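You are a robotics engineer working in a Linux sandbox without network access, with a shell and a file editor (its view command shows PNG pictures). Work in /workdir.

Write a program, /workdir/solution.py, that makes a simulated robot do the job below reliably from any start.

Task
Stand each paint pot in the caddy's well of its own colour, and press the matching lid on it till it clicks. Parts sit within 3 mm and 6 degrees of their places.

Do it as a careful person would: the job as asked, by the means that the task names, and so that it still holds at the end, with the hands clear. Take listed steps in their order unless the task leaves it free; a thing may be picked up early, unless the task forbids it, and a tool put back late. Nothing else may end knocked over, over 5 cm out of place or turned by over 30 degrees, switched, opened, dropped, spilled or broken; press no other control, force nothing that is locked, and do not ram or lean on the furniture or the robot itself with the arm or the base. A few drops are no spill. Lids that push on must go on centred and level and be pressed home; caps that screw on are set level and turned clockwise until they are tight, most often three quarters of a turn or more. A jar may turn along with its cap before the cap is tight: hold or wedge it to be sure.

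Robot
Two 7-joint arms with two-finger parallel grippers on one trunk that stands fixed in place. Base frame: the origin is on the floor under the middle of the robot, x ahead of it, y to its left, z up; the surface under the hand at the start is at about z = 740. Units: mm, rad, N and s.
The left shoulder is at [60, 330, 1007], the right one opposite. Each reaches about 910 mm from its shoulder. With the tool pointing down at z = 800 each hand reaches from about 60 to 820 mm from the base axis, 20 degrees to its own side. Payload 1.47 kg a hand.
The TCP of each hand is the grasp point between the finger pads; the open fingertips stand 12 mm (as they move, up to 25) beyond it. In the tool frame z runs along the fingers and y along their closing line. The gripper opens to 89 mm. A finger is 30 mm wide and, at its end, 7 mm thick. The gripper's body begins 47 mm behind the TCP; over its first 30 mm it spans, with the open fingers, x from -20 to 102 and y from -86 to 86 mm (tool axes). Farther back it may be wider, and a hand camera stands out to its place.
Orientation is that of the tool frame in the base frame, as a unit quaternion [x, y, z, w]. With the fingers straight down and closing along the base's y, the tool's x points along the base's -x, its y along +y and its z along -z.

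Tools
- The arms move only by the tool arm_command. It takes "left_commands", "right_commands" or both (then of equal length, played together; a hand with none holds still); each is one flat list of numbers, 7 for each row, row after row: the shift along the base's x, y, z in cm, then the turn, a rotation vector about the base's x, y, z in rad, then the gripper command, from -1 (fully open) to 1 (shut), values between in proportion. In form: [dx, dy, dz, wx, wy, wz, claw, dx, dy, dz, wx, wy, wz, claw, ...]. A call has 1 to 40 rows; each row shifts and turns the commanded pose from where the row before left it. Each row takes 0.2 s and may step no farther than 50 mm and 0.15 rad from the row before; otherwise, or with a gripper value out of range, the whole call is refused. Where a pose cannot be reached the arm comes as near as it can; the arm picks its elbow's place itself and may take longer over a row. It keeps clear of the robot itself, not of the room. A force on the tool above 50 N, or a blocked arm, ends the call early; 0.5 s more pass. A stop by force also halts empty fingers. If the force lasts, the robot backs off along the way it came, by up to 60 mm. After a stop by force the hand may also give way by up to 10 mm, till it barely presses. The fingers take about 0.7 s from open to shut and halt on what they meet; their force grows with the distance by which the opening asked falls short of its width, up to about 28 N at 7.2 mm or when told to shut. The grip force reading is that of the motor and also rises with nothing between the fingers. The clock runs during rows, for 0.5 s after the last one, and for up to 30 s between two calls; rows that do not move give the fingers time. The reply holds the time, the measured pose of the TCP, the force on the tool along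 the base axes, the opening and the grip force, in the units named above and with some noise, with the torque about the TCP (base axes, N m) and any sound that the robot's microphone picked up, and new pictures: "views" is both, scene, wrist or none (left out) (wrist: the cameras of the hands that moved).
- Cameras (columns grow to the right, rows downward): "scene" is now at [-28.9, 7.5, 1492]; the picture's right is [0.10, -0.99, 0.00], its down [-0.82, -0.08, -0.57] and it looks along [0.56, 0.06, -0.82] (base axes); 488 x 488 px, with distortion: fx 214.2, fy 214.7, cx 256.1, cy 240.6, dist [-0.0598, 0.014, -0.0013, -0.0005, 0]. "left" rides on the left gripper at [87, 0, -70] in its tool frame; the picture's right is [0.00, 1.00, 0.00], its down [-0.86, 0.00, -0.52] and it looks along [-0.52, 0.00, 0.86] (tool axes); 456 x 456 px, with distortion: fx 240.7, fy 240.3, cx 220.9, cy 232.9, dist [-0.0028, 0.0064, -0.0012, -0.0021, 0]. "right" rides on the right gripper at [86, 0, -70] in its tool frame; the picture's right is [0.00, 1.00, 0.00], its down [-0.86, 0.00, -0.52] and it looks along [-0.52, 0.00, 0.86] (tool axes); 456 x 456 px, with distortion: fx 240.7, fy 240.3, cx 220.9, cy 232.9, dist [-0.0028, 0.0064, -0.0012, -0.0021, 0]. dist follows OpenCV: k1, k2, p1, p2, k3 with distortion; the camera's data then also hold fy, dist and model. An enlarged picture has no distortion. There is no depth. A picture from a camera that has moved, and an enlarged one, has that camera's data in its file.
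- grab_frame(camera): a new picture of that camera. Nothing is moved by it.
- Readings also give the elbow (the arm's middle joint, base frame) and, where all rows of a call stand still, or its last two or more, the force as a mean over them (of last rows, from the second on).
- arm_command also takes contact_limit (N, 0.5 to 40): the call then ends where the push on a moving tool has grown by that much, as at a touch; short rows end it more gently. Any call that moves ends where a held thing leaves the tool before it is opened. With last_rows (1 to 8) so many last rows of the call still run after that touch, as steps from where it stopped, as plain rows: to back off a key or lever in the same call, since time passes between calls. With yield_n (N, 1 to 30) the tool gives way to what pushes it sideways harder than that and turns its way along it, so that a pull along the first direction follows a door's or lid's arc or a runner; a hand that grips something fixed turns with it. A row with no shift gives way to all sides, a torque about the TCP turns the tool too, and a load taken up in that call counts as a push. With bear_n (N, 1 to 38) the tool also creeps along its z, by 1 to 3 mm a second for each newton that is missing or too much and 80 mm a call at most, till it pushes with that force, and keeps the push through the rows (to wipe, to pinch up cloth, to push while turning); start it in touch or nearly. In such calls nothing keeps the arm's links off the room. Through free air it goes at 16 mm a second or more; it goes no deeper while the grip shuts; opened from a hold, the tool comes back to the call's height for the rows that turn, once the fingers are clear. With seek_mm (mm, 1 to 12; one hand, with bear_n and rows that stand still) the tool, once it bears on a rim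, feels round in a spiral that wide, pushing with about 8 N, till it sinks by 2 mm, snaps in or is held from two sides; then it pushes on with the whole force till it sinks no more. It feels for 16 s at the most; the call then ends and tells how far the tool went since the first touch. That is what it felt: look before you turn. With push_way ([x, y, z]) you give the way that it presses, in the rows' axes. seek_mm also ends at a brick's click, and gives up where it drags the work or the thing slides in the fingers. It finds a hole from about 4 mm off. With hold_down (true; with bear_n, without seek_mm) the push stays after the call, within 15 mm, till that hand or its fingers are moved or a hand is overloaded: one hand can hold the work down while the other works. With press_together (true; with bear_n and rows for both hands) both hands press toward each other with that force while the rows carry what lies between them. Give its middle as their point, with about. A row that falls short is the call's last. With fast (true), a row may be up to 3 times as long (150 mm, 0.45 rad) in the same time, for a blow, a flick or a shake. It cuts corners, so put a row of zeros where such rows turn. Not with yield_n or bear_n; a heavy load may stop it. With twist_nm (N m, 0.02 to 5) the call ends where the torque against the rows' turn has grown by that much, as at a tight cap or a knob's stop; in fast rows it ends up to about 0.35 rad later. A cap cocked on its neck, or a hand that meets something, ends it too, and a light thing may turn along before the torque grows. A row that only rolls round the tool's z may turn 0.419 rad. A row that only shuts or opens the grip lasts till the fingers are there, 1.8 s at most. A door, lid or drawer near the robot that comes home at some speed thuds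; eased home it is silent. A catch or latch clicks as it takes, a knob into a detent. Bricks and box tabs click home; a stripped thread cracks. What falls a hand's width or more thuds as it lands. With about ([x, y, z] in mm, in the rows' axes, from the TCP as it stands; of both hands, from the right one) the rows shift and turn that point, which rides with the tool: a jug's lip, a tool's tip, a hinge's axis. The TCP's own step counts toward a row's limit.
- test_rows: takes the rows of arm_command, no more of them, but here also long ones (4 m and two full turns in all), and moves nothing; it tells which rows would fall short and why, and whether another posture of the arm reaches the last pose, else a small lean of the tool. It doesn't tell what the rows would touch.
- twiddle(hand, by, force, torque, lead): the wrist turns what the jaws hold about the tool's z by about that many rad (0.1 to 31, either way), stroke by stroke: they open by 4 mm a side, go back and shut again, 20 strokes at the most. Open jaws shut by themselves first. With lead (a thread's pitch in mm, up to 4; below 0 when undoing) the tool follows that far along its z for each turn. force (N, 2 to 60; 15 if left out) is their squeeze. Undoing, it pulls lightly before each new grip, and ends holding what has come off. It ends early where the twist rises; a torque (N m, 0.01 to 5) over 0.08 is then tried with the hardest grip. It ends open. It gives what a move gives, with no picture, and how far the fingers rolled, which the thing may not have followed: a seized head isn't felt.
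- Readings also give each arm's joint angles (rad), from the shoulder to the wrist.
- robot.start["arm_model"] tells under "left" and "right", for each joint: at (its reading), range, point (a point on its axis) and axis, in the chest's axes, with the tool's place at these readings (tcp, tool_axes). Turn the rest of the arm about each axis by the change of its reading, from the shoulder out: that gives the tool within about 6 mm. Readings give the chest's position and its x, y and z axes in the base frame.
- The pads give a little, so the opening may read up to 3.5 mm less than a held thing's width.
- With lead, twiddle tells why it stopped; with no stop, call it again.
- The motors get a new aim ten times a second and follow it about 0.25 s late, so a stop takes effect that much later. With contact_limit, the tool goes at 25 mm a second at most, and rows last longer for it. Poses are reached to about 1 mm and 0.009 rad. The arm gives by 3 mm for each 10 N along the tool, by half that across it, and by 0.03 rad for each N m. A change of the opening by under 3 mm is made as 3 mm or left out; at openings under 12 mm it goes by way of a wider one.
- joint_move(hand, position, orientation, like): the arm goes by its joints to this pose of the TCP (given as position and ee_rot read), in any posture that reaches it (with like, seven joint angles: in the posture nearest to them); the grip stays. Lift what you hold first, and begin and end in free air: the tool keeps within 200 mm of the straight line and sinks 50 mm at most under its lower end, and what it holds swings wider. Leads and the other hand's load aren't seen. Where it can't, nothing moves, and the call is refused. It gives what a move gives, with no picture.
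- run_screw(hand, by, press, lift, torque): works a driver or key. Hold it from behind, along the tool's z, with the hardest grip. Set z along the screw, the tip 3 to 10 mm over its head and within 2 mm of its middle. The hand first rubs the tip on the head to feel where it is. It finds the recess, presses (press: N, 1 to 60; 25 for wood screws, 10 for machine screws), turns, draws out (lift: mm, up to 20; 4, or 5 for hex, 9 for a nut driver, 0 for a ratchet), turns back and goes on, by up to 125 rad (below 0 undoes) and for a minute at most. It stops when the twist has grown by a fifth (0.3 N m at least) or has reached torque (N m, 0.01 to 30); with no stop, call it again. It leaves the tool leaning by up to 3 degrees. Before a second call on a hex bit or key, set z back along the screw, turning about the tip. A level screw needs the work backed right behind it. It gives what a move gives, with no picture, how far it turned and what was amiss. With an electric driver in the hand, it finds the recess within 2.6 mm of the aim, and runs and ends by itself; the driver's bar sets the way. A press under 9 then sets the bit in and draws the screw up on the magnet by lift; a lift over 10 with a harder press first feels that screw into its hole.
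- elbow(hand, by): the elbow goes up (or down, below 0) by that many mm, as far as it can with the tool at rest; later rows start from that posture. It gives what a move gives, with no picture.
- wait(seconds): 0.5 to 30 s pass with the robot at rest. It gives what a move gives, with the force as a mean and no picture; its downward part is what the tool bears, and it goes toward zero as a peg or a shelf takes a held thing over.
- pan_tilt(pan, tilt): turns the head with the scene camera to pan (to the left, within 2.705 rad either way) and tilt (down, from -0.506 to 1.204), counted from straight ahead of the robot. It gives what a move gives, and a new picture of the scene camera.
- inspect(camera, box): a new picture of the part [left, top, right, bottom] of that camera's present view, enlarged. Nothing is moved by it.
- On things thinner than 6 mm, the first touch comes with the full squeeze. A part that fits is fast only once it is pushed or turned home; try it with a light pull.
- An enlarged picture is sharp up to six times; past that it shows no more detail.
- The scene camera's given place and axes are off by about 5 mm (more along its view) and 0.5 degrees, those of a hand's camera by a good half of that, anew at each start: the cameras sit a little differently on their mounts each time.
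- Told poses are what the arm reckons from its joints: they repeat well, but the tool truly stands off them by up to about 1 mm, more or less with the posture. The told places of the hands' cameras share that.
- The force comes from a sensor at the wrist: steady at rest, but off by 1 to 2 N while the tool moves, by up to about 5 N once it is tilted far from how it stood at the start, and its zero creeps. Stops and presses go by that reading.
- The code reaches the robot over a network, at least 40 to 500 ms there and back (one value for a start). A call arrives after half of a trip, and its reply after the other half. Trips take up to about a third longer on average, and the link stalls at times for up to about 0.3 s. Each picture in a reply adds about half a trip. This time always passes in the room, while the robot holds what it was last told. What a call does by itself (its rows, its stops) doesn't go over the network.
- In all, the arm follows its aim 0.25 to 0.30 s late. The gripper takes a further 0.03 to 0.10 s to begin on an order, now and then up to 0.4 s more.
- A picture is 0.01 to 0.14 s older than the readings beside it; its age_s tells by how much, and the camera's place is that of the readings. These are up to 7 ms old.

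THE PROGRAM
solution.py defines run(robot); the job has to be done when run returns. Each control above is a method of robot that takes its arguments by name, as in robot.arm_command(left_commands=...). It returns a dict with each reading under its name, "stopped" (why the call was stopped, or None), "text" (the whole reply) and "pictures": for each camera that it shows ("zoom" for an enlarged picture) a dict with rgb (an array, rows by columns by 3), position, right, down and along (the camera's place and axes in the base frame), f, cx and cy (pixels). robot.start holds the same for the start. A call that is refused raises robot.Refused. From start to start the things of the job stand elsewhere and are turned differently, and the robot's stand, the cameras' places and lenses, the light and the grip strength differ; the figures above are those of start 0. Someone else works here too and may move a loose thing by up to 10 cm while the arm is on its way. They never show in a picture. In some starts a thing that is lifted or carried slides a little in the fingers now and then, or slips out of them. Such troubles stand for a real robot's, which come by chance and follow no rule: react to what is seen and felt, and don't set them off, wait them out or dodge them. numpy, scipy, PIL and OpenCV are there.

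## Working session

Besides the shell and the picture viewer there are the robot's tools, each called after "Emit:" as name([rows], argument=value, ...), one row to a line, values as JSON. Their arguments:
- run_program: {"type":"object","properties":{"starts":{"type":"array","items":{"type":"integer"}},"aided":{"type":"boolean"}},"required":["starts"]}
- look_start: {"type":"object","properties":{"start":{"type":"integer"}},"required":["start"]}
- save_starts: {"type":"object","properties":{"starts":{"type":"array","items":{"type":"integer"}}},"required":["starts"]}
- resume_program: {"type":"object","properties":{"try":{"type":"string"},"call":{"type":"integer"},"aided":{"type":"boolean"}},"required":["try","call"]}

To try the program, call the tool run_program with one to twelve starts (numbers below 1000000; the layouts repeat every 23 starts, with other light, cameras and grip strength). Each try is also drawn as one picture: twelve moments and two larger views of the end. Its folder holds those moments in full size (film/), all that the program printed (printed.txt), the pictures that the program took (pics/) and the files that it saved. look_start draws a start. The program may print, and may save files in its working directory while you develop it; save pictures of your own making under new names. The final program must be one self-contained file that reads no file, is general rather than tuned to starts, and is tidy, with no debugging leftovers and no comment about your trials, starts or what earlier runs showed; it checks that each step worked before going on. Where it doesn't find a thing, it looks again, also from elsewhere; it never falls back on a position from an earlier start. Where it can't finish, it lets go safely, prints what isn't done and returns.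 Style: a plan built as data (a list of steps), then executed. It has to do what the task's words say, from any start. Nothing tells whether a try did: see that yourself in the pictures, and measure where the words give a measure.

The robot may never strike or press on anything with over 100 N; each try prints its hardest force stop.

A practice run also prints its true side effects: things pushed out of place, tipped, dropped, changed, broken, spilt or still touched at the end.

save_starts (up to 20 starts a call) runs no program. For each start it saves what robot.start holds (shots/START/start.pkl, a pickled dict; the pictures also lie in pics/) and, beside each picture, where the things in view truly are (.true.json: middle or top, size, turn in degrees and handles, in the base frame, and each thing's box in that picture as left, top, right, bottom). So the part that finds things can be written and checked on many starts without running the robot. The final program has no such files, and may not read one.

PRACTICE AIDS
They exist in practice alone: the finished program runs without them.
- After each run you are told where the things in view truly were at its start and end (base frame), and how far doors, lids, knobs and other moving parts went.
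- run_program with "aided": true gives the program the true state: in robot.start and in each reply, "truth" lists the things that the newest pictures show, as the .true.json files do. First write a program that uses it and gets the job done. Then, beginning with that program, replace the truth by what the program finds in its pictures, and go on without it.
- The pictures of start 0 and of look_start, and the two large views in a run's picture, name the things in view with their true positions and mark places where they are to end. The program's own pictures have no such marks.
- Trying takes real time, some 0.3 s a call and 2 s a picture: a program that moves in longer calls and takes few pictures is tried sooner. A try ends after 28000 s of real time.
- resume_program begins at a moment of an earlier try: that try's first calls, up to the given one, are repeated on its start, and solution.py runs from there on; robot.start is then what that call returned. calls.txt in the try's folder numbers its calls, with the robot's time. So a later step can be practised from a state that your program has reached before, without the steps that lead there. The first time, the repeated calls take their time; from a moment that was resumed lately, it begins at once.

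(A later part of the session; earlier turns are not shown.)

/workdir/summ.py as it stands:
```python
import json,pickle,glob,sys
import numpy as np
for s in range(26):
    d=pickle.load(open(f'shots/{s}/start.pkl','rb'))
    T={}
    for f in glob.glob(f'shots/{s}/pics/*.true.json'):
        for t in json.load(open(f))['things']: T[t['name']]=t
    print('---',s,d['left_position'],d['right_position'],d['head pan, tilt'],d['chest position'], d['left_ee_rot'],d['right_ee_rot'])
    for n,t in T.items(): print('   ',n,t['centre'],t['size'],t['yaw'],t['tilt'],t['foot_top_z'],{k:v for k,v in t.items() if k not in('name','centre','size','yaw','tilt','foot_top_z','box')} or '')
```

```bash
cd /workdir; python3 summ.py | awk '/^--- 12/{f=1} f' | cut -c1-110 | sed 's/\[36.0, 36.0, 38.0\]//; s/\[43.0, 43.0, 12.0\]//; s/\[740.0, 7[57][28].0\]//; s/\.0//g' | awk '/^---/{printf "\n%s\n",$0;next}{printf "%s;",$0}' | sed 's/  */ /g; s/paint pot/P/g; s/pot lid/L/g'
python3 - <<'E'
from PIL import Image
W=Image.new('RGB',(4*488,3*400))
for k in range(2):
  for i in range(12):
    W.paste(Image.open(f'/workdir/shots/{i+12*k}/pics/000_scene.png').crop((0,0,488,400)),((i%4)*488,(i//4)*400))
  W.save(f'/workdir/m{k}.png')
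E
```

```text
--- 12 [411.3, 212, 1022.9] [415.1, -204.8, 1079.7] [0.108, 0.906] [0, 0.1, 1007.2] [001, 1, 0, 00
 paint caddy [692, -20, 753] [291, 156, 26] -90 0 [740, 766] ; red P [764, 328, 759] -45 0 ; orange P [470, 229, 759] 163 0 ; yellow P [593, 359, 759] -5 0 ; green P [618, 179, 759] -7 0 ; blue P [604, 277, 759] 148 0 ; purple P [566, 113, 759] 179 0 ; red L [841, -383, 746] -175 0 ; orange L [423, -61, 746] -97 0 ; yellow L [567, -67, 746] 3 0 ; green L [559, -164, 746] -149 0 ; blue L [775, -370, 746] -92 0 ; purple L [763, -243, 746] 102 0 ; painted ladybird [537, 420, 750] [31, 34, 20] -90 0 [740, 760] ; red rose head [630, 421, 752] [40, 39, 24] -90 0 [740, 764] ; pink daisy head [538, 505, 751] [42, 39, 23] -90 0 [740, 763] ;
--- 13 [408.8, 216.7, 1091.8] [443.2, -131.3, 994.7] [-0.11, 0.735] [0.1, -0, 1007.2] [0, 1, 0, 0] [
 paint caddy [617, 50, 753] [291, 156, 26] -4 0 [740, 766] ; red P [602, 339, 759] 180 0 ; orange P [869, 250, 759] -145 0 ; yellow P [620, 226, 759] 119 0 ; green P [619, -88, 759] 79 0 ; blue P [830, 324, 759] -120 0 ; purple P [372, 208, 759] -63 0 ; red L [566, -180, 746] -47 0 ; orange L [366, -292, 746] -7 0 ; yellow L [738, -320, 746] 126 0 ; green L [640, -202, 746] 79 0 ; blue L [533, -255, 746] 20 0 ; purple L [429, -115, 746] 165 0 ; painted ladybird [537, 420, 750] [31, 34, 20] -90 0 [740, 760] ;
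--- 14 [386.5, 62.4, 1078.5] [389.4, -249.4, 1048.4] [-0.169, 0.908] [0, 0, 1007.3] [0, 1, -001, 0
 paint caddy [673, -96, 753] [291, 156, 26] -86 0 [740, 766] ; red P [497, -109, 759] -34 0 ; orange P [414, -127, 759] 69 0 ; yellow P [476, 102, 759] 162 0 ; green P [589, 116, 759] -77 0 ; blue P [761, 136, 759] 20 0 ; purple P [676, 122, 759] 14 0 ; red L [606, -381, 746] 124 0 ; orange L [479, -446, 746] 178 0 ; yellow L [371, -346, 746] -100 0 ; green L [477, -260, 746] -22 0 ; blue L [687, -332, 746] -41 0 ; purple L [768, -365, 746] -178 0 ;
--- 15 [408.6, 217.9, 1033.4] [435.4, -157.1, 1002.4] [021, 0.871] [-0.1, 0.2, 1006.7] [-003, 1, -001,
 paint caddy [611, 66, 753] [291, 156, 26] -86 0 [740, 766] ; red P [683, 410, 759] 62 0 ; orange P [592, 392, 759] -174 0 ; yellow P [573, 294, 759] 77 0 ; green P [450, 245, 759] 66 0 ; blue P [663, 332, 759] 128 0 ; purple P [454, 152, 759] -53 0 ; red L [733, -146, 746] 104 0 ; orange L [803, -272, 746] 117 0 ; yellow L [820, -192, 746] -90 0 ; green L [654, -270, 746] -42 0 ; blue L [575, -141, 746] 131 0 ; purple L [403, 7, 746] -146 0 ; painted ladybird [537, 520, 750] [31, 34, 20] -90 0 [740, 760] ;
--- 16 [451.5, 249.3, 1013.4] [440.8, -139.6, 1005.7] [007, 0.745] [0, -0.2, 1006.9] [-001, 1, 0, 0.
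 paint caddy [652, 35, 753] [291, 156, 26] -89 0 [740, 766] ; red P [595, 279, 759] -130 0 ; orange P [473, 291, 759] 86 0 ; yellow P [665, 257, 759] 164 0 ; green P [552, 440, 759] 147 0 ; blue P [702, 426, 759] -17 0 ; purple P [785, 144, 759] 1 0 ; red L [742, -160, 746] 121 0 ; orange L [509, 50, 746] 147 0 ; yellow L [438, 41, 746] -76 0 ; green L [689, -268, 746] 6 0 ; blue L [580, -270, 746] 174 0 ; purple L [547, -185, 746] 26 0 ; painted ladybird [537, 520, 750] [31, 34, 20] -90 0 [740, 760] ; red rose head [630, 521, 752] [40, 39, 24] -90 0 [740, 764] ; pink daisy head [538, 605, 751] [42, 39, 23] -90 0 [740, 763] ;
--- 17 [372.1, 275.6, 1093.5] [445.4, -125, 1034.4] [-04, 0.909] [-0.1, 0, 1007] [-001, 1, 0, -0
 paint caddy [677, 28, 753] [291, 156, 26] -95 0 [740, 766] ; red P [374, 53, 759] 138 0 ; orange P [539, 81, 759] -112 0 ; yellow P [644, 340, 759] 8 0 ; green P [577, 222, 759] 138 0 ; blue P [587, 309, 759] -9 0 ; purple P [462, 206, 759] -168 0 ; red L [785, -248, 746] 8 0 ; orange L [514, -251, 746] 119 0 ; yellow L [507, -6, 746] 48 0 ; green L [616, -308, 746] 135 0 ; blue L [416, -328, 746] -88 0 ; purple L [436, -116, 746] 140 0 ; painted ladybird [537, 420, 750] [31, 34, 20] -90 0 [740, 760] ; pink daisy head [538, 505, 751] [42, 39, 23] -90 0 [740, 763] ; red rose head [630, 421, 752] [40, 39, 24] -90 0 [740, 764] ;
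--- 18 [446, 122.6, 988.2] [416.6, -265.1, 1094.3] [-0.138, 0.935] [-0.1, -0, 1007] [0, 1, 0, 0]
 paint caddy [486, -94, 753] [291, 156, 26] -173 0 [740, 766] ; red P [564, 192, 759] 54 0 ; orange P [471, 121, 759] -122 0 ; yellow P [738, 75, 759] 173 0 ; green P [721, 210, 759] -114 0 ; blue P [553, 65, 759] -50 0 ; purple P [446, 38, 759] 93 0 ; red L [768, -32, 746] 104 0 ; orange L [718, -210, 746] -67 0 ; yellow L [580, -401, 746] -128 0 ; green L [433, -283, 746] 43 0 ; blue L [515, -273, 746] -159 0 ; purple L [680, -48, 746] -99 0 ; painted ladybird [537, 370, 750] [31, 34, 20] -90 0 [740, 760] ; red rose head [630, 371, 752] [40, 39, 24] -90 0 [740, 764] ; pink daisy head [538, 455, 751] [42, 39, 23] -90 0 [740, 763] ;
--- 19 [439.8, 141.7, 1018.9] [422.7, -187.8, 1059.6] [028, 0.731] [0.1, -0, 1006.9] [0, 1, -003, -0
 paint caddy [681, -30, 753] [291, 156, 26] -89 0 [740, 766] ; red P [448, 269, 759] 15 0 ; orange P [404, -10, 759] 146 0 ; yellow P [690, 189, 759] -107 0 ; green P [783, 205, 759] 68 0 ; blue P [425, 57, 759] 39 0 ; purple P [588, 338, 759] -61 0 ; red L [612, -231, 746] -58 0 ; orange L [489, -191, 746] 112 0 ; yellow L [528, -79, 746] -37 0 ; green L [737, -303, 746] 62 0 ; blue L [635, -380, 746] -147 0 ; purple L [881, -378, 746] -135 0 ; painted ladybird [537, 420, 750] [31, 34, 20] -90 0 [740, 760] ; red rose head [630, 421, 752] [40, 39, 24] -90 0 [740, 764] ;
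--- 20 [449.9, 109.4, 987.8] [424.6, -183.4, 1024.9] [-044, 0.901] [-0.2, 0.2, 1006.8] [-001, 1, 001, 
 paint caddy [634, -40, 753] [291, 156, 26] -90 0 [740, 766] ; red P [655, 178, 759] 73 0 ; orange P [411, 261, 759] 174 0 ; yellow P [685, 336, 759] -155 0 ; green P [513, 219, 759] 8 0 ; blue P [460, 69, 759] 54 0 ; purple P [393, 26, 759] 40 0 ; red L [762, -10, 746] 142 0 ; orange L [586, -333, 746] -117 0 ; yellow L [560, -243, 746] -129 0 ; green L [736, -279, 746] -156 0 ; blue L [459, -50, 746] -100 0 ; purple L [815, -314, 746] -112 0 ; painted ladybird [537, 420, 750] [31, 34, 20] -90 0 [740, 760] ; red rose head [630, 421, 752] [40, 39, 24] -90 0 [740, 764] ;
--- 21 [405, 224, 1093.1] [449, -113.3, 1045.9] [-038, 0.97] [0.1, -0.1, 1007.1] [0, 1, 0, 0] 
 paint caddy [626, 124, 753] [291, 156, 26] -10 0 [740, 766] ; red P [757, 323, 759] 124 0 ; orange P [500, 349, 759] -68 0 ; yellow P [599, 271, 759] -125 0 ; green P [859, 303, 759] -158 0 ; blue P [833, 146, 759] 155 0 ; purple P [677, 319, 759] 54 0 ; red L [761, -183, 746] 69 0 ; orange L [652, -129, 746] 83 0 ; yellow L [689, -290, 746] 48 0 ; green L [725, -77, 746] 110 0 ; blue L [865, -170, 746] 16 0 ; purple L [576, -287, 746] 29 0 ;
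--- 22 [434.4, 160, 1001.6] [522.5, -192, 984.4] [026, 0.934] [-0.2, -0.1, 1007] [-001, 1, 0, 0.
 paint caddy [658, -20, 753] [291, 156, 26] -90 0 [740, 766] ; red P [507, 264, 759] 160 0 ; orange P [778, -15, 759] -10 0 ; yellow P [656, 305, 759] 134 0 ; green P [587, 213, 759] -158 0 ; blue P [654, 178, 759] 49 0 ; purple P [516, 75, 759] 133 0 ; red L [598, -270, 746] -175 0 ; orange L [767, -217, 746] 77 0 ; yellow L [693, -256, 746] -139 0 ; green L [463, -101, 746] 15 0 ; blue L [466, -186, 746] -89 0 ; purple L [335, -210, 746] 138 0 ; painted ladybird [537, 420, 750] [31, 34, 20] -90 0 [740, 760] ; red rose head [630, 421, 752] [40, 39, 24] -90 0 [740, 764] ; pink daisy head [538, 505, 751] [42, 39, 23] -90 0 [740, 763] ;
--- 23 [460.1, 233.8, 987.1] [514.4, -94.3, 1047.2] [0.202, 0.925] [0.1, -0, 1007.3] [0, 1, 0, 0] [0
 paint caddy [429, 52, 753] [291, 156, 26] 171 0 [740, 766] ; red P [760, 291, 759] -22 0 ; orange P [673, 84, 759] 155 0 ; yellow P [694, 385, 759] 83 0 ; green P [594, 399, 759] 44 0 ; blue P [644, 238, 759] -79 0 ; purple P [713, 154, 759] 156 0 ; red L [742, -130, 746] -177 0 ; orange L [637, -157, 746] 21 0 ; yellow L [646, -70, 746] -95 0 ; green L [560, -241, 746] 166 0 ; blue L [718, -230, 746] 52 0 ; purple L [444, -132, 746] -47 0 ; painted ladybird [537, 520, 750] [31, 34, 20] -90 0 [740, 760] ; red rose head [630, 521, 752] [40, 39, 24] -90 0 [740, 764] ; pink daisy head [538, 605, 751] [42, 39, 23] -90 0 [740, 763] ;
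--- 24 [419.8, 194.4, 1023.2] [372.7, -120.3, 1086.2] [-093, 0.899] [-0.1, -0.1, 1007.1] [-001, 1, 0, 
 paint caddy [627, -44, 753] [291, 156, 26] -98 0 [740, 766] ; red P [641, 211, 759] 77 0 ; orange P [773, 221, 759] -57 0 ; yellow P [483, 258, 759] -43 0 ; green P [513, 166, 759] -123 0 ; blue P [781, 6, 759] 111 0 ; purple P [623, 318, 759] 3 0 ; red L [429, -314, 746] -21 0 ; orange L [724, -266, 746] 6 0 ; yellow L [514, -271, 746] -133 0 ; green L [439, -130, 746] -14 0 ; blue L [815, -318, 746] -22 0 ; purple L [450, 26, 746] 53 0 ; painted ladybird [537, 420, 750] [31, 34, 20] -90 0 [740, 760] ; red rose head [630, 421, 752] [40, 39, 24] -90 0 [740, 764] ; pink daisy head [538, 505, 751] [42, 39, 23] -90 0 [740, 763] ;
--- 25 [443.4, 133.3, 1029] [529.6, -264.3, 992.3] [063, 0.899] [-0.3, -0.1, 1007] [-001, 1, 0, 0.
 paint caddy [698, 8, 753] [291, 156, 26] -101 0 [740, 766] ; red P [560, 358, 759] 76 0 ; orange P [519, 61, 759] 68 0 ; yellow P [602, 292, 759] -77 0 ; green P [573, 224, 759] 110 0 ; blue P [541, 141, 759] -137 0 ; purple P [417, 102, 759] -137 0 ; red L [785, -208, 746] -79 0 ; orange L [446, -155, 746] 142 0 ; yellow L [573, -311, 746] -171 0 ; green L [714, -267, 746] -3 0 ; blue L [524, -43, 746] 61 0 ; purple L [651, -371, 746] -98 0 ; painted ladybird [537, 420, 750] [31, 34, 20] -90 0 [740, 760] ; red rose head [630, 421, 752] [40, 39, 24] -90 0 [740, 764] ;
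```

View /workdir/m0.png

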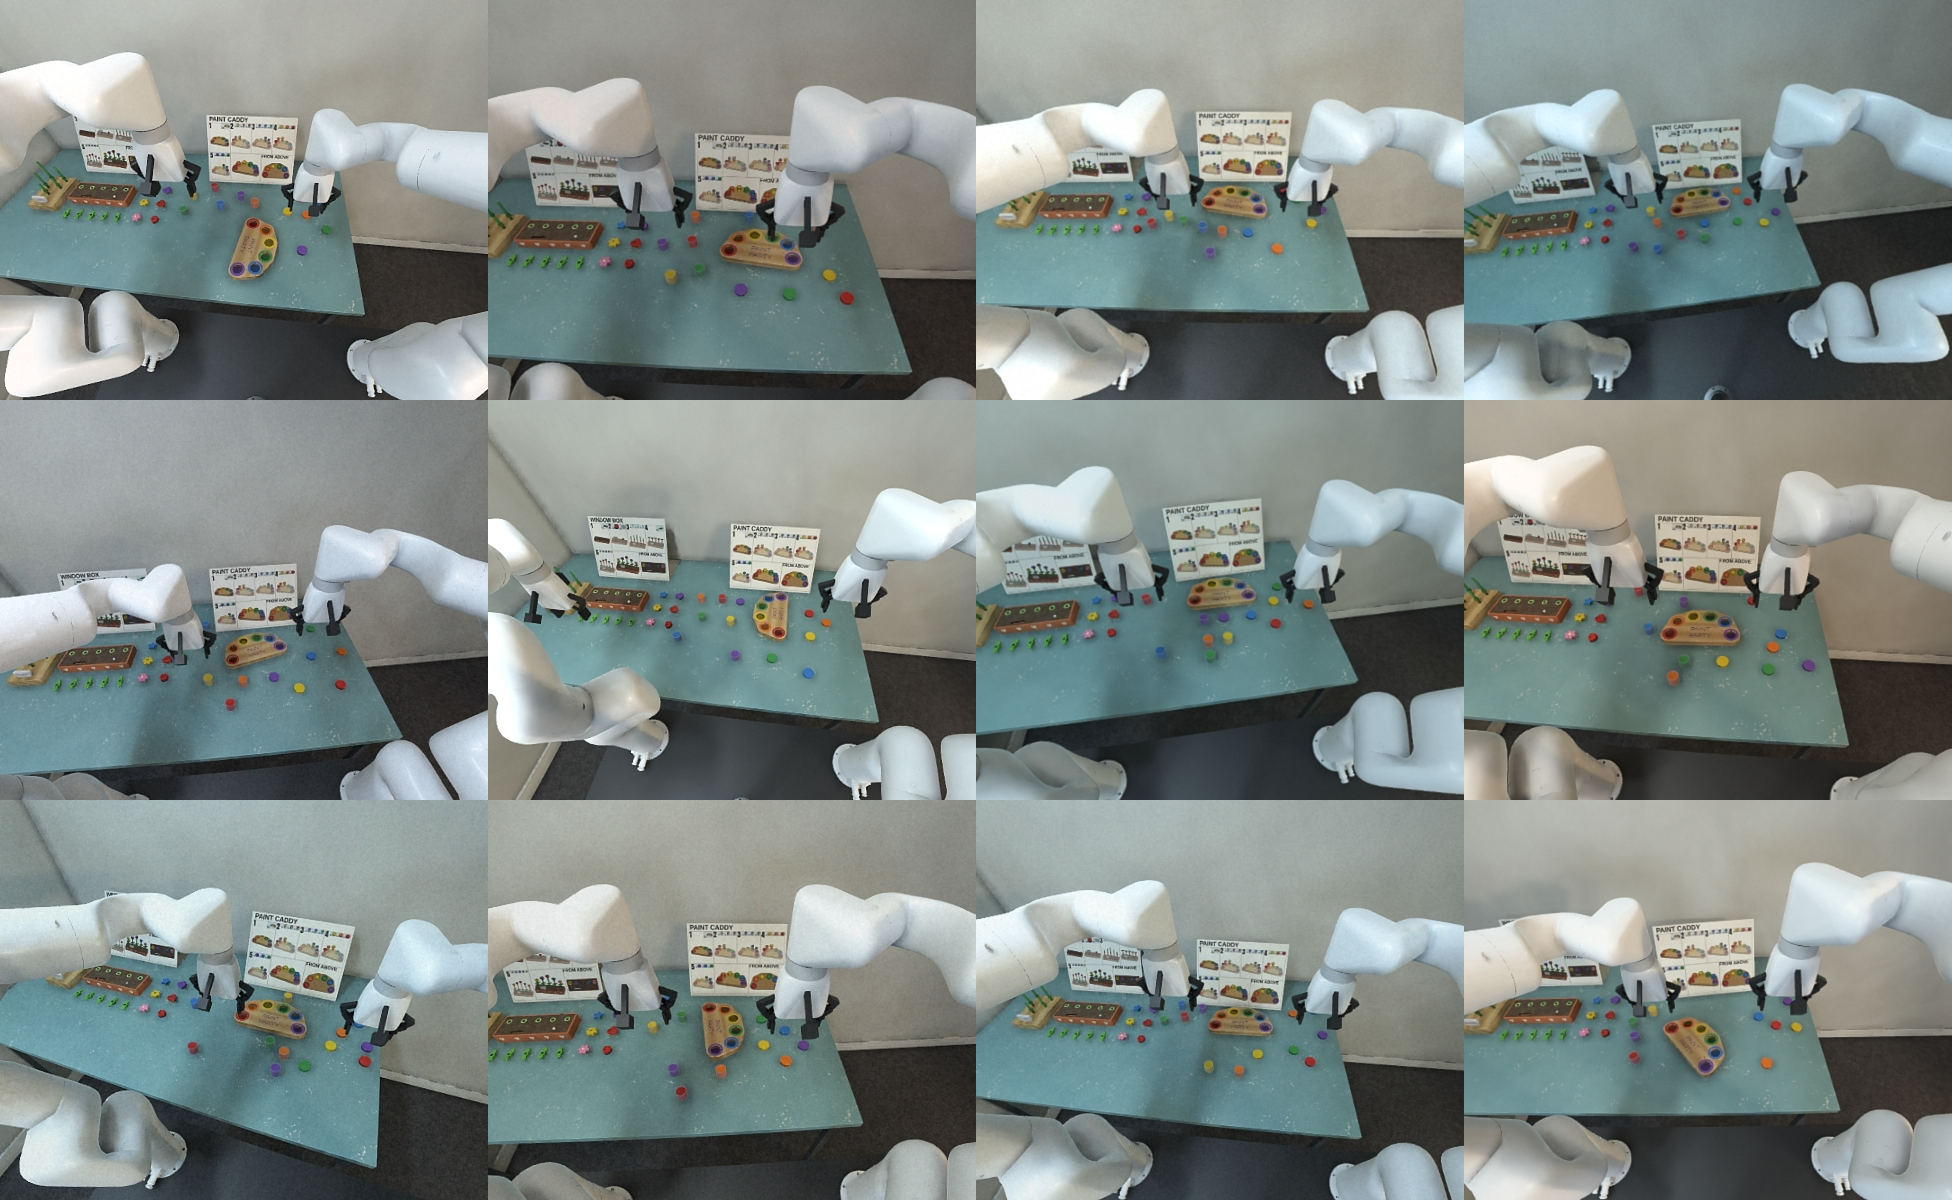

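```bash
cd /workdir; cat > solution.py <<'E'
import numpy as np, time
from scipy.spatial.transform import Rotation as R
from PIL import Image
def run(robot):
    st=robot.start
    print(st.keys()); print(st['truth'])
    r=robot.inspect(camera='scene',box=[205,105,305,190])
    print(r['text']); print({k:v for k,v in r['pictures']['zoom'].items() if k!='rgb'}, r['pictures']['zoom']['rgb'].shape)
    cur={h:np.array(st[h+'_position']) for h in('left','right')}
    def go(h,p,views=None,g=-1):
        d=np.array(p)-cur[h]; n=max(1,int(np.ceil(np.linalg.norm(d)/45)))
        rows=[]
        for i in range(n): rows+=list(d/n/10)+[0,0,0,g]
        kw={h+'_commands':rows}
        if views: kw['views']=views
        r=robot.arm_command(**kw); cur[h]=np.array(p,float); print(r['text']); return r
    go('left',[400,350,1000])
    r=go('right',[450,50,900],'wrist')
    print(r['truth'])
    r=robot.inspect(camera='right',box=[100,0,340,240])
    r=go('right',[680,20,900],'wrist')
    r=robot.inspect(camera='right',box=[100,200,340,440])
    r=go('right',[444,-132,900])
    r=go('right',[444,-132,800],'wrist')
    r=robot.inspect(camera='right',box=[150,130,290,270])
    r=go('right',[444,-200,900])
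    r=go('left',[644,238,900])
    r=go('left',[644,238,820],'wrist')
    r=robot.inspect(camera='left',box=[150,130,290,270])
E
```

```text
(no output)
```

Emit:
run_program(starts=[0], aided=true)

```text
start 0: the program ran to its end; ended at 21 s after 13 calls; force stops 0; side effects: none; picture: runs/003_start0/film.png
truly, at the start (base frame, mm): paint caddy middle [429.0, 52.0, 753.0], turned 171.0 degrees; red paint pot middle [760.0, 290.0, 759.0], turned -22.0 degrees; orange paint pot middle [673.0, 83.0, 759.0], turned 155.0 degrees; yellow paint pot middle [694.0, 384.0, 759.0], turned 83.0 degrees; green paint pot middle [594.0, 399.0, 759.0], turned 44.0 degrees; blue paint pot middle [644.0, 238.0, 759.0], turned -79.0 degrees; purple paint pot middle [714.0, 154.0, 759.0], turned 156.0 degrees; red pot lid middle [741.0, -131.0, 746.0], turned -177.0 degrees; orange pot lid middle [637.0, -157.0, 746.0], turned 21.0 degrees; yellow pot lid middle [646.0, -70.0, 746.0], turned -95.0 degrees; green pot lid middle [560.0, -241.0, 746.0], turned 166.0 degrees; blue pot lid middle [718.0, -231.0, 746.0], turned 52.0 degrees; purple pot lid middle [444.0, -132.0, 746.0], turned -47.0 degrees
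truly, at the end (base frame, mm): paint caddy middle [429.0, 52.0, 753.0], turned 171.0 degrees; red paint pot middle [760.0, 290.0, 759.0], turned -22.0 degrees; orange paint pot middle [673.0, 83.0, 759.0], turned 155.0 degrees; yellow paint pot middle [694.0, 384.0, 759.0], turned 83.0 degrees; green paint pot middle [594.0, 399.0, 759.0], turned 44.0 degrees; blue paint pot middle [644.0, 238.0, 759.0], turned -79.0 degrees; purple paint pot middle [714.0, 154.0, 759.0], turned 156.0 degrees; red pot lid middle [741.0, -131.0, 746.0], turned -177.0 degrees; orange pot lid middle [637.0, -157.0, 746.0], turned 21.0 degrees; yellow pot lid middle [646.0, -70.0, 746.0], turned -95.0 degrees; green pot lid middle [560.0, -241.0, 746.0], turned 166.0 degrees; blue pot lid middle [718.0, -231.0, 746.0], turned 52.0 degrees; purple pot lid middle [444.0, -132.0, 746.0], turned -47.0 degrees; red rose head middle [630.0, 521.0, 752.0], turned -90.0 degrees; leaflet middle [921.0, 125.0, 873.0], turned -88.0 degrees; purple bud head middle [717.0, 522.0, 752.0], turned -90.0 degrees
.0001, 0.0, 1.0]]
head pan, tilt: [0.103, 0.969]
clock: 16.8
left_position: [399.6, 350.0, 1000.2]
left_ee_rot: [0.0, 1.0, 0.0, 0.0]
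left_contact_force: [-0.4, 0.0, 0.1]
left_wrist_torque: [-0.01, -0.04, 0.0]
left_width: 88.9
left_grip_force: 0.1
left_joint angles: [0.939, -0.707, -0.787, 2.358, -0.49, 1.354, -2.738]
left_elbow: [-5.9, 483.0, 1254.2]
right_position: [443.6, -199.7, 899.8]
right_ee_rot: [-0.001, 1.0, 0.002, 0.003]
right_contact_force: [0.0, 0.3, 0.2]
right_wrist_torque: [-0.05, 0.01, 0.01]
right_width: 88.9
right_grip_force: 0.1
right_joint angles: [-1.56, 0.372, 1.939, 2.372, -0.428, 0.948, -2.484]
right_elbow: [109.9, -418.0, 1287.0]
right joints allow a turn about the tool's z of: [5.76, -1.047]
chest position: [-0.0, 0.1, 1006.9]
chest axes: [[1.0, -0.0001, 0.0], [0.0001, 1.0, -0.0001], [0.0, 0.0001, 1.0]]
head pan, tilt: [0.103, 0.969]
clock: 19.5
left_position: [644.7, 238.6, 899.4]
left_ee_rot: [-0.002, 1.0, 0.0, -0.001]
left_contact_force: [0.0, -0.2, 0.2]
left_wrist_torque: [0.02, -0.01, 0.0]
left_width: 88.9
left_grip_force: 0.0
left_joint angles: [2.557, -0.709, -2.149, 1.576, -0.623, 1.204, -2.609]
left_elbow: [261.1, 411.0, 1210.9]
right_position: [444.0, -200.4, 899.6]
right_ee_rot: [0.0, 1.0, 0.0, 0.001]
right_contact_force: [-0.3, 0.3, 0.0]
right_wrist_torque: [-0.04, -0.05, 0.01]
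right_width: 88.9
right_grip_force: 0.1
right_joint angles: [-1.555, 0.368, 1.934, 2.368, -0.426, 0.951, -2.484]
right_elbow: [110.1, -416.9, 1287.1]
left joints allow a turn about the tool's z of: [0.524, -5.934]
chest position: [0.1, -0.0, 1006.9]
chest axes: [[1.0, -0.0002, 0.0], [0.0002, 1.0, 0.0], [0.0, 0.0, 1.0]]
head pan, tilt: [0.103, 0.969]
clock: 20.6
left_position: [644.6, 237.7, 819.4]
left_ee_rot: [-0.001, 1.0, -0.001, 0.001]
left_contact_force: [-0.2, 0.3, 0.4]
left_wrist_torque: [-0.05, -0.03, 0.0]
left_width: 88.9
left_grip_force: 0.0
left_joint angles: [2.585, -0.812, -2.225, 1.653, -0.724, 1.051, -2.552]
left_elbow: [280.9, 417.9, 1186.1]
right_position: [444.1, -200.3, 899.6]
right_ee_rot: [0.0, 1.0, 0.001, 0.001]
right_contact_force: [-0.2, 0.2, 0.0]
right_wrist_torque: [-0.02, -0.03, 0.0]
right_width: 88.9
right_grip_force: 0.1
right_joint angles: [-1.555, 0.368, 1.932, 2.368, -0.426, 0.951, -2.485]
right_elbow: [110.1, -416.9, 1287.1]
left joints allow a turn about the tool's z of: [0.698, -5.934]
chest position: [0.1, -0.0, 1006.9]
chest axes: [[1.0, 0.0, 0.0], [0.0, 1.0, 0.0], [0.0, 0.0, 1.0]]
head pan, tilt: [0.103, 0.969]
```

```bash
cd /workdir; ls -R runs/003_start0; cat runs/003_start0/calls.txt | cut -c1-200; head -c 3000 runs/003_start0/printed.txt; grep -n "f':" runs/003_start0/printed.txt | cut -c1-600
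```

```text
runs/003_start0:
calls.txt
film
film.png
pics
printed.txt
solution.py

runs/003_start0/film:
00_0s.png
01_0s.png
02_9s.png
03_9s.png
04_9s.png
05_15s.png
06_15s.png
07_21s.png
08_21s.png
09_21s.png
10_21s.png
11_21s.png

runs/003_start0/pics:
000_left.json
000_left.png
000_right.json
000_right.png
000_scene.json
000_scene.png
001_zoom.json
001_zoom.png
003_right.json
003_right.png
004_zoom.json
004_zoom.png
005_right.json
005_right.png
007_zoom.json
007_zoom.png
009_right.json
009_right.png
011_zoom.json
011_zoom.png
014_left.json
014_left.png
016_zoom.json
016_zoom.png
1 0.2 s inspect
2 1.8 s arm_command
3 4.2 s arm_command
4 4.6 s inspect
5 8.8 s arm_command
6 9.2 s inspect
7 12.6 s arm_command
8 14.7 s arm_command
9 15.1 s inspect
10 16.8 s arm_command
11 19.5 s arm_command
12 20.6 s arm_command
13 21.1 s inspect
dict_keys(['stopped', 'text', 'clock', 'left_position', 'left_ee_rot', 'left_contact_force', 'left_wrist_torque', 'left_width', 'left_grip_force', 'left_joint angles', 'left_elbow', 'right_position', 'right_ee_rot', 'right_contact_force', 'right_wrist_torque', 'right_width', 'right_grip_force', 'right_joint angles', 'right_elbow', 'chest position', 'chest axes', 'head pan, tilt', 'truth', 'pictures', 'arm_model'])
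[{'name': 'paint caddy', 'centre': [429.0, 52.0, 753.0], 'size': [291.0, 156.0, 26.0], 'yaw': 171.0, 'tilt': 0, 'foot_top_z': [740.0, 766.0]}, {'name': 'red paint pot', 'centre': [760.0, 290.0, 759.0], 'size': [36.0, 36.0, 38.0], 'yaw': -22.0, 'tilt': 0, 'foot_top_z': [740.0, 778.0]}, {'name': 'orange paint pot', 'centre': [673.0, 83.0, 759.0], 'size': [36.0, 36.0, 38.0], 'yaw': 155.0, 'tilt': 0, 'foot_top_z': [740.0, 778.0]}, {'name': 'yellow paint pot', 'centre': [694.0, 384.0, 759.0], 'size': [36.0, 36.0, 38.0], 'yaw': 83.0, 'tilt': 0, 'foot_top_z': [740.0, 778.0]}, {'name': 'green paint pot', 'centre': [594.0, 399.0, 759.0], 'size': [36.0, 36.0, 38.0], 'yaw': 44.0, 'tilt': 0, 'foot_top_z': [740.0, 778.0]}, {'name': 'blue paint pot', 'centre': [644.0, 238.0, 759.0], 'size': [36.0, 36.0, 38.0], 'yaw': -79.0, 'tilt': 0, 'foot_top_z': [740.0, 778.0]}, {'name': 'purple paint pot', 'centre': [714.0, 154.0, 759.0], 'size': [36.0, 36.0, 38.0], 'yaw': 156.0, 'tilt': 0, 'foot_top_z': [740.0, 778.0]}, {'name': 'red pot lid', 'centre': [741.0, -131.0, 746.0], 'size': [43.0, 43.0, 12.0], 'yaw': -177.0, 'tilt': 0, 'foot_top_z': [740.0, 752.0]}, {'name': 'orange pot lid', 'centre': [637.0, -157.0, 746.0], 'size': [43.0, 43.0, 12.0], 'yaw': 21.0, 'tilt': 0, 'foot_top_z': [740.0, 752.0]}, {'name': 'yellow pot lid', 'centre': [646.0, -70.0, 746.0], 'size': [43.0, 43.0, 12.0], 'yaw': -95.0, 'tilt': 0, 'foot_top_z': [740.0, 752.0]}, {'name': 'green pot lid', 'centre': [560.0, -241.0, 746.0], 'size': [43.0, 43.0, 12.0], 'yaw': 166.0, 'tilt': 0, 'foot_top_z': [740.0, 752.0]}, {'name': 'blue pot lid', 'centre': [718.0, -231.0, 746.0], 'size': [43.0, 43.0, 12.0], 'yaw': 52.0, 'tilt': 0, 'foot_top_z': [740.0, 752.0]}, {'name': 'purple pot lid', 'centre': [444.0, -132.0, 746.0], 'size': [43.0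, 43.0, 12.0], 'yaw': -47.0, 'tilt': 0, 'foot_top_z': [740.0, 752.0]}]
4.76 times; it has an f, cx and cy of its own
{'position': array([ -28.9,    7.5, 1492. ]), 'right': array([ 0.1029, -0.9947,  0.    ]), 'down': array([-0.8202, -0.0848, -0.5658]), 'along': array([ 0.5628,  0.0582, -0.8245]), 'f': 1020.4, 'cx': 248.9, 'cy': 694.2, 'age_s': 0.019} (488, 488, 3)
clock: 1.8
left_position: [399.6, 349.7, 1000.3]
left_ee_rot: [0.0, 1.0, -0.001, -0.001]
left_contact_force: [-0.1, -0.1, 0.3]
left_wrist_torque: [0.0, -0.02, 0.01]
left_width: 88.9
left_grip_force: 0.0
left_joint angles: [0.941, -0.707, -0.789, 2.358, -0.489, 1.354, -2.74]
left_elbow: [-5.9, 483.0, 1254.2]
right_position: [450.7, -102.5, 988.2]
right_ee_rot: [0.0, 1.0, 0.0, -0.001]
right_contact_force: [0.0, 0.4:{'position': array([ -28.9,    7.5, 1492. ]), 'right': array([ 0.1029, -0.9947,  0.    ]), 'down': array([-0.8202, -0.0848, -0.5658]), 'along': array([ 0.5628,  0.0582, -0.8245]), 'f': 1020.4, 'cx': 248.9, 'cy': 694.2, 'age_s': 0.019} (488, 488, 3)
```

```bash
cd /workdir; cat > mont.py <<'E'
import sys
from PIL import Image
out=sys.argv[1]; cols=int(sys.argv[2]); fs=sys.argv[3:]
ims=[Image.open(f).convert('RGB') for f in fs]
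w=max(i.width for i in ims); h=max(i.height for i in ims)
W=Image.new('RGB',(w*cols,h*((len(ims)+cols-1)//cols)))
for k,i in enumerate(ims): W.paste(i,((k%cols)*w,(k//cols)*h))
W.save(out)
E
cd runs/003_start0/pics; python3 ../../../mont.py ../../../m.png 3 001_zoom.png 003_right.png 004_zoom.png 005_right.png 007_zoom.png 009_right.png 011_zoom.png 014_left.png 016_zoom.png; cat 016_zoom.json
```

```text
{"position": [556.5, 237.5, 887.9], "right": [-0.002, 1.0, -0.0019], "down": [0.855, 0.0027, 0.5185], "along": [0.5185, -0.0006, -0.855], "f": 782.2, "cx": 230.3, "cy": 334.9, "age_s": 0.038}
```

View /workdir/m.png

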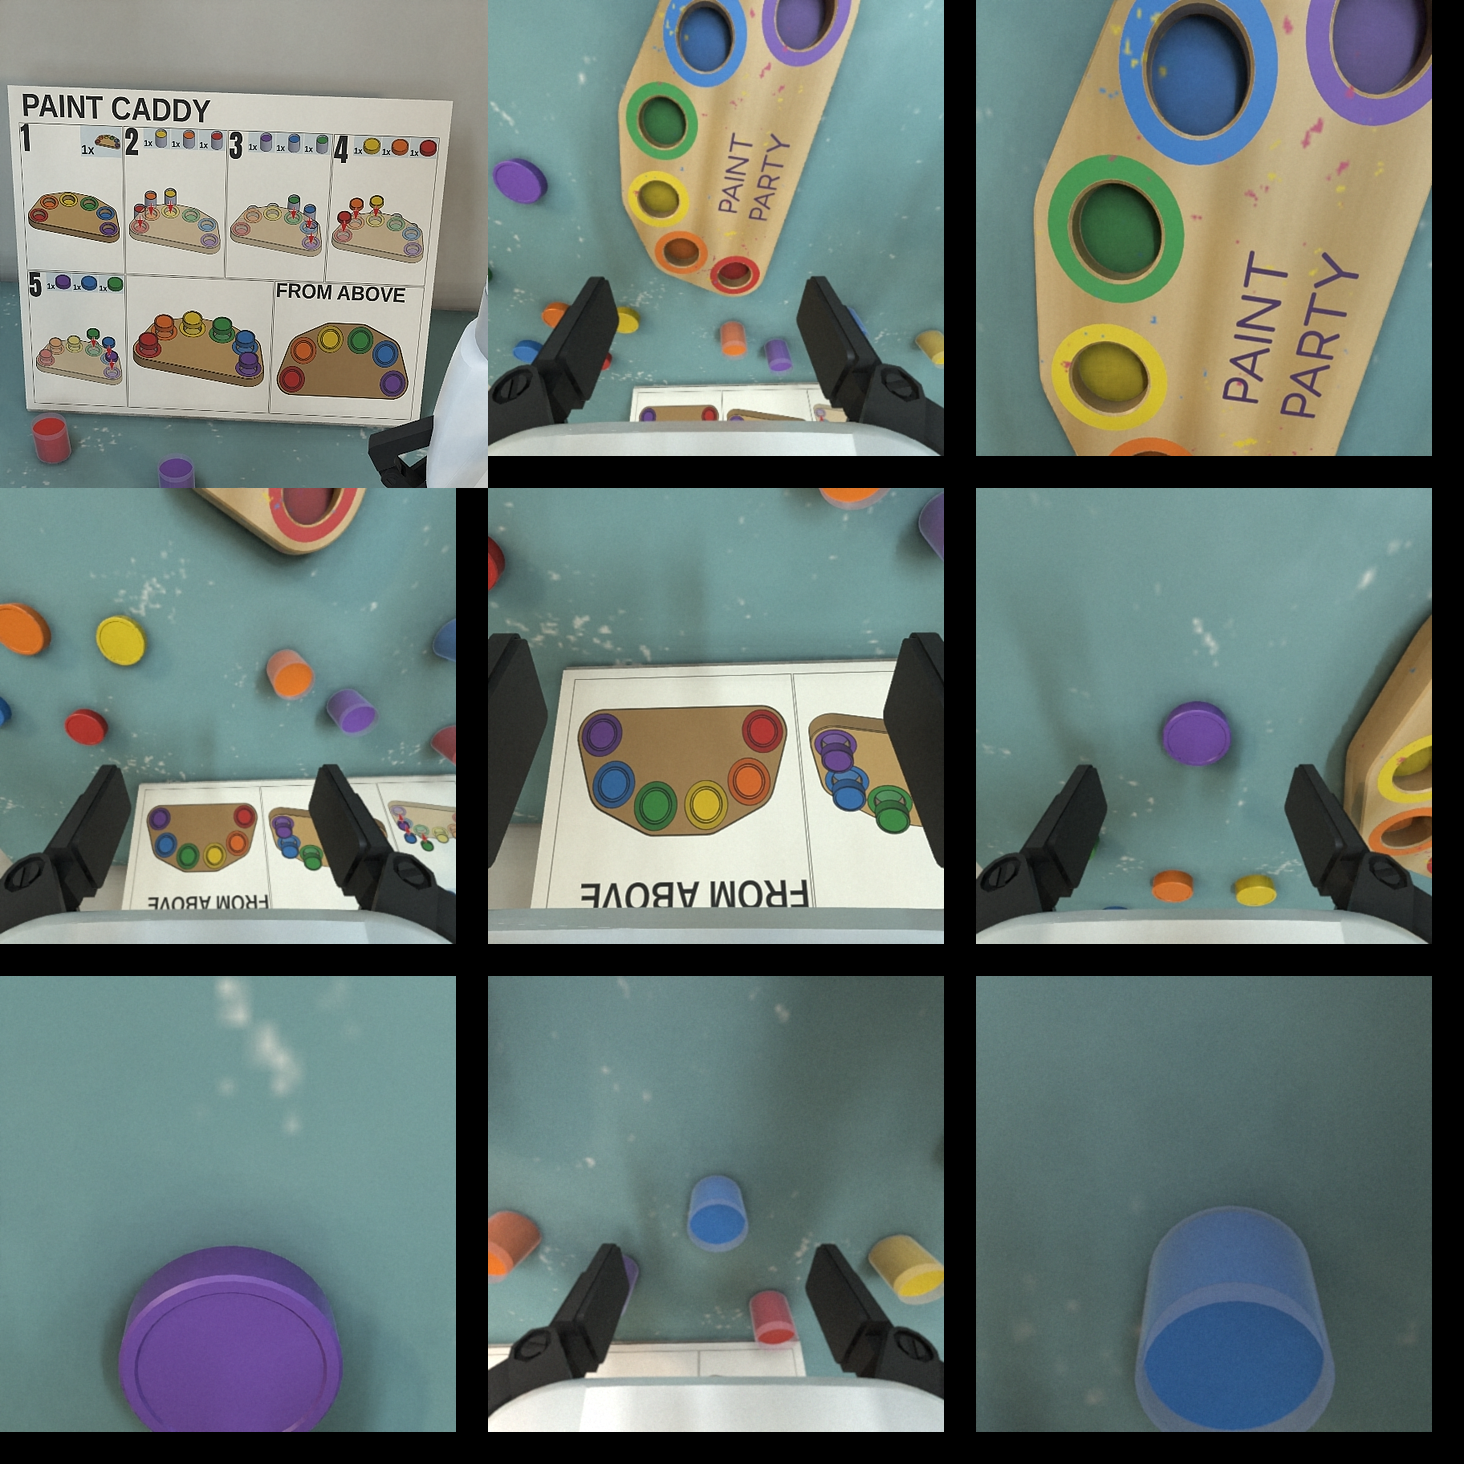

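```bash
cd /workdir; cat > lay.py <<'E'
import json,glob,numpy as np
def layout(s):
    T={}
    for f in glob.glob(f'/workdir/shots/{s}/pics/*.true.json'):
        for t in json.load(open(f))['things']: T[t['name']]=t
    return T
COL=['red','orange','yellow','green','blue','purple']
if __name__=='__main__':
  S={'L':np.array([60,330]),'R':np.array([60,-330])}
  for s in range(23):
    T=layout(s); c=T['paint caddy']; a=np.radians(c['yaw']); Rm=np.array([[np.cos(a),-np.sin(a)],[np.sin(a),np.cos(a)]])
    W=[np.array(c['centre'][:2])+Rm@np.array(w) for w in [(-114,-47),(-90,12),(-33,47),(33,47),(90,12),(114,-47)]]
    out=[]
    for k,col in enumerate(COL):
        for kind in (' paint pot',' pot lid'):
            p=np.array(T[col+kind]['centre'][:2])
            d={h:(np.linalg.norm(p-S[h]),np.linalg.norm(W[k]-S[h])) for h in S}
            h=min(d,key=lambda h:max(d[h]))
            out.append('%s%d/%d'%(h,*d[h]))
    print(s,' '.join(out[0::2]),'|',' '.join(out[1::2]), [ (t['centre'],t['size'],t['tilt']) for n,t in T.items() if 'leaflet' in n])
E
python3 lay.py
cat > solution.py <<'E'
import numpy as np, time
from scipy.spatial.transform import Rotation as R
from PIL import Image
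def rot(az,tilt):
    return R.from_euler('z',az,degrees=True)*R.from_euler('y',-tilt,degrees=True)*R.from_euler('x',180,degrees=True)
def run(robot):
    S={'r':robot.start}
    def pose(h): return np.array(S['r'][h+'_position']),R.from_quat(S['r'][h+'_ee_rot'])
    def go(h,p,Q=None,views=None,g=-1,rv=None,**kw):
        p0,Q0=pose(h)
        d=np.array(p)-p0
        w=(Q*Q0.inv()).as_rotvec() if Q is not None else np.zeros(3)
        if rv is not None: w=np.array(rv)
        n=max(1,int(np.ceil(np.linalg.norm(d)/45)),int(np.ceil(np.linalg.norm(w)/.14)))
        rows=[]
        for i in range(n): rows+=list(d/n/10)+list(w/n)+[g]
        rows+=[0,0,0,0,0,0,g]*2
        kw[h+'_commands']=rows
        if views: kw['views']=views
        r=robot.arm_command(**kw); S['r']=r
        print(h,p,'->',r[h+'_position'],r[h+'_ee_rot'],r[h+'_contact_force'],r[h+'_width'],r[h+'_joint angles'],r['stopped'],r['clock']); return r
    go('left',[400,350,950],rv=[0,0,np.pi*0.999])
    print(S['r']['text'])
    go('right',[400,-300,950],rv=[0,0,-np.pi*0.999])
    print(S['r']['text'])
    r=robot.inspect(camera='scene',box=[195,105,305,190]); print([t for t in r.get('truth',[]) if 'leaflet' in t['name']])
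    go('left',[420,330,800],rot(0,0))
    for g in (-1,-0.5,-0.2,0,0.1,0.3,0.6,1):
        go('left',[420,330,775],rot(0,0),g=g)
        go('left',[420,330,772],rot(0,0),g=g)
        r=go('left',[420,330,745],rot(0,0),g=g,contact_limit=3)
        if g==-1: print(r['text'])
    go('left',[420,330,900],rot(0,0),g=0.1)
    go('left',[420,200,950],rot(0,0),g=0.1)
    # side views of the left gripper from the right hand
    go('right',[420,-60,950],rot(90,100),'wrist')
    go('left',[420,200,950],rot(90,0),g=0.1)
    robot.grab_frame(camera='right')
    print(robot.test_rows(left_commands=[50,0,-18,0,0,0,0])['text'])
E
```

```text
0 L701/548 L660/548 L636/513 L538/458 L591/391 L677/339 | R709/638 R602/578 R641/514 R507/473 R665/474 R432/518 []
1 L593/593 L721/657 L429/709 R671/657 L790/732 L563/696 | R369/672 R667/699 R457/692 R428/657 R755/599 R528/535 []
2 L500/645 L532/707 L543/752 R755/739 R673/679 R560/616 | R735/766 L619/707 R513/779 R657/739 R545/679 R592/616 []
3 L513/635 L548/699 L615/755 R517/750 R640/700 R740/637 | R619/726 R706/766 R473/773 R520/750 R590/700 R532/637 []
4 L431/607 L539/666 R642/714 L581/778 L793/800 L677/785 | R383/643 R568/692 R390/714 R717/706 R538/669 R482/610 []
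5 L674/631 L654/616 L559/647 L535/706 L410/773 R545/745 | R635/538 R579/590 R501/656 L527/706 R333/747 R799/745 []
6 L685/695 L539/759 R498/779 R484/757 R641/708 R629/646 | R482/729 R569/770 R600/779 R684/757 R556/708 R598/646 []
7 L736/507 L354/570 L711/621 L424/646 L525/641 L687/605 | R760/750 L676/570 L504/621 L597/646 R563/672 R412/609 []
8 L363/552 L492/612 L741/655 L495/670 L592/655 L421/610 | L720/552 L739/612 L657/655 L520/670 R694/740 R577/678 []
9 L363/756 L496/763 L625/733 L689/680 L775/614 L436/559 | R694/832 L683/763 R561/723 R689/661 R600/622 R514/630 []
10 L620/601 L463/664 L405/717 L588/745 L697/743 L691/708 | L728/601 R715/785 L583/717 L714/745 R738/701 R582/637 []
11 L352/501 L713/537 L587/544 L521/522 L610/474 L448/412 | R516/714 L600/537 R495/625 R745/559 R580/504 R643/489 []
12 L704/630 L422/694 L533/749 R755/733 L546/779 R672/616 | R782/722 L533/694 L643/749 R525/733 R716/680 R708/616 []
13 L542/543 L812/536 L569/575 L698/638 L770/703 R621/742 | R527/556 R308/614 R678/679 R593/729 L752/703 R427/742 []
14 L619/641 R408/698 R599/710 R691/693 L727/814 R764/585 | R548/655 R434/698 R311/710 R422/693 R627/647 R708/585 []
15 L628/519 L535/583 L514/637 L399/668 L603/669 R622/583 | R697/708 R745/739 R772/735 R597/703 R548/646 R480/583 []
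16 L537/572 L414/636 L609/689 L504/718 L649/717 L748/683 | R702/723 L529/636 L475/689 R632/720 R523/665 R508/601 []
17 L418/608 L539/671 L584/720 L528/742 L527/734 R670/612 | R729/750 L737/671 L559/720 R556/734 R356/676 R432/612 []
18 L522/645 R610/567 L724/658 L671/620 L559/560 L484/497 | R768/610 R668/567 R524/503 R375/439 R458/399 R681/408 []
19 L392/623 L483/686 L645/742 L733/775 R531/668 L528/746 | R560/705 L674/686 L621/742 R677/720 R577/668 R822/605 []
20 L614/585 L357/649 L625/706 R711/672 R564/619 R487/555 | R771/664 R526/698 R507/699 R677/672 R487/619 R755/555 []
21 L697/502 L440/511 L542/563 L799/628 L794/689 L617/723 | R716/617 R625/679 R630/741 L779/628 R820/796 R517/774 []
22 L451/599 R784/729 L596/718 L539/750 L613/752 R609/584 | R541/695 R715/729 R637/730 R463/701 R430/648 R300/584 []
```

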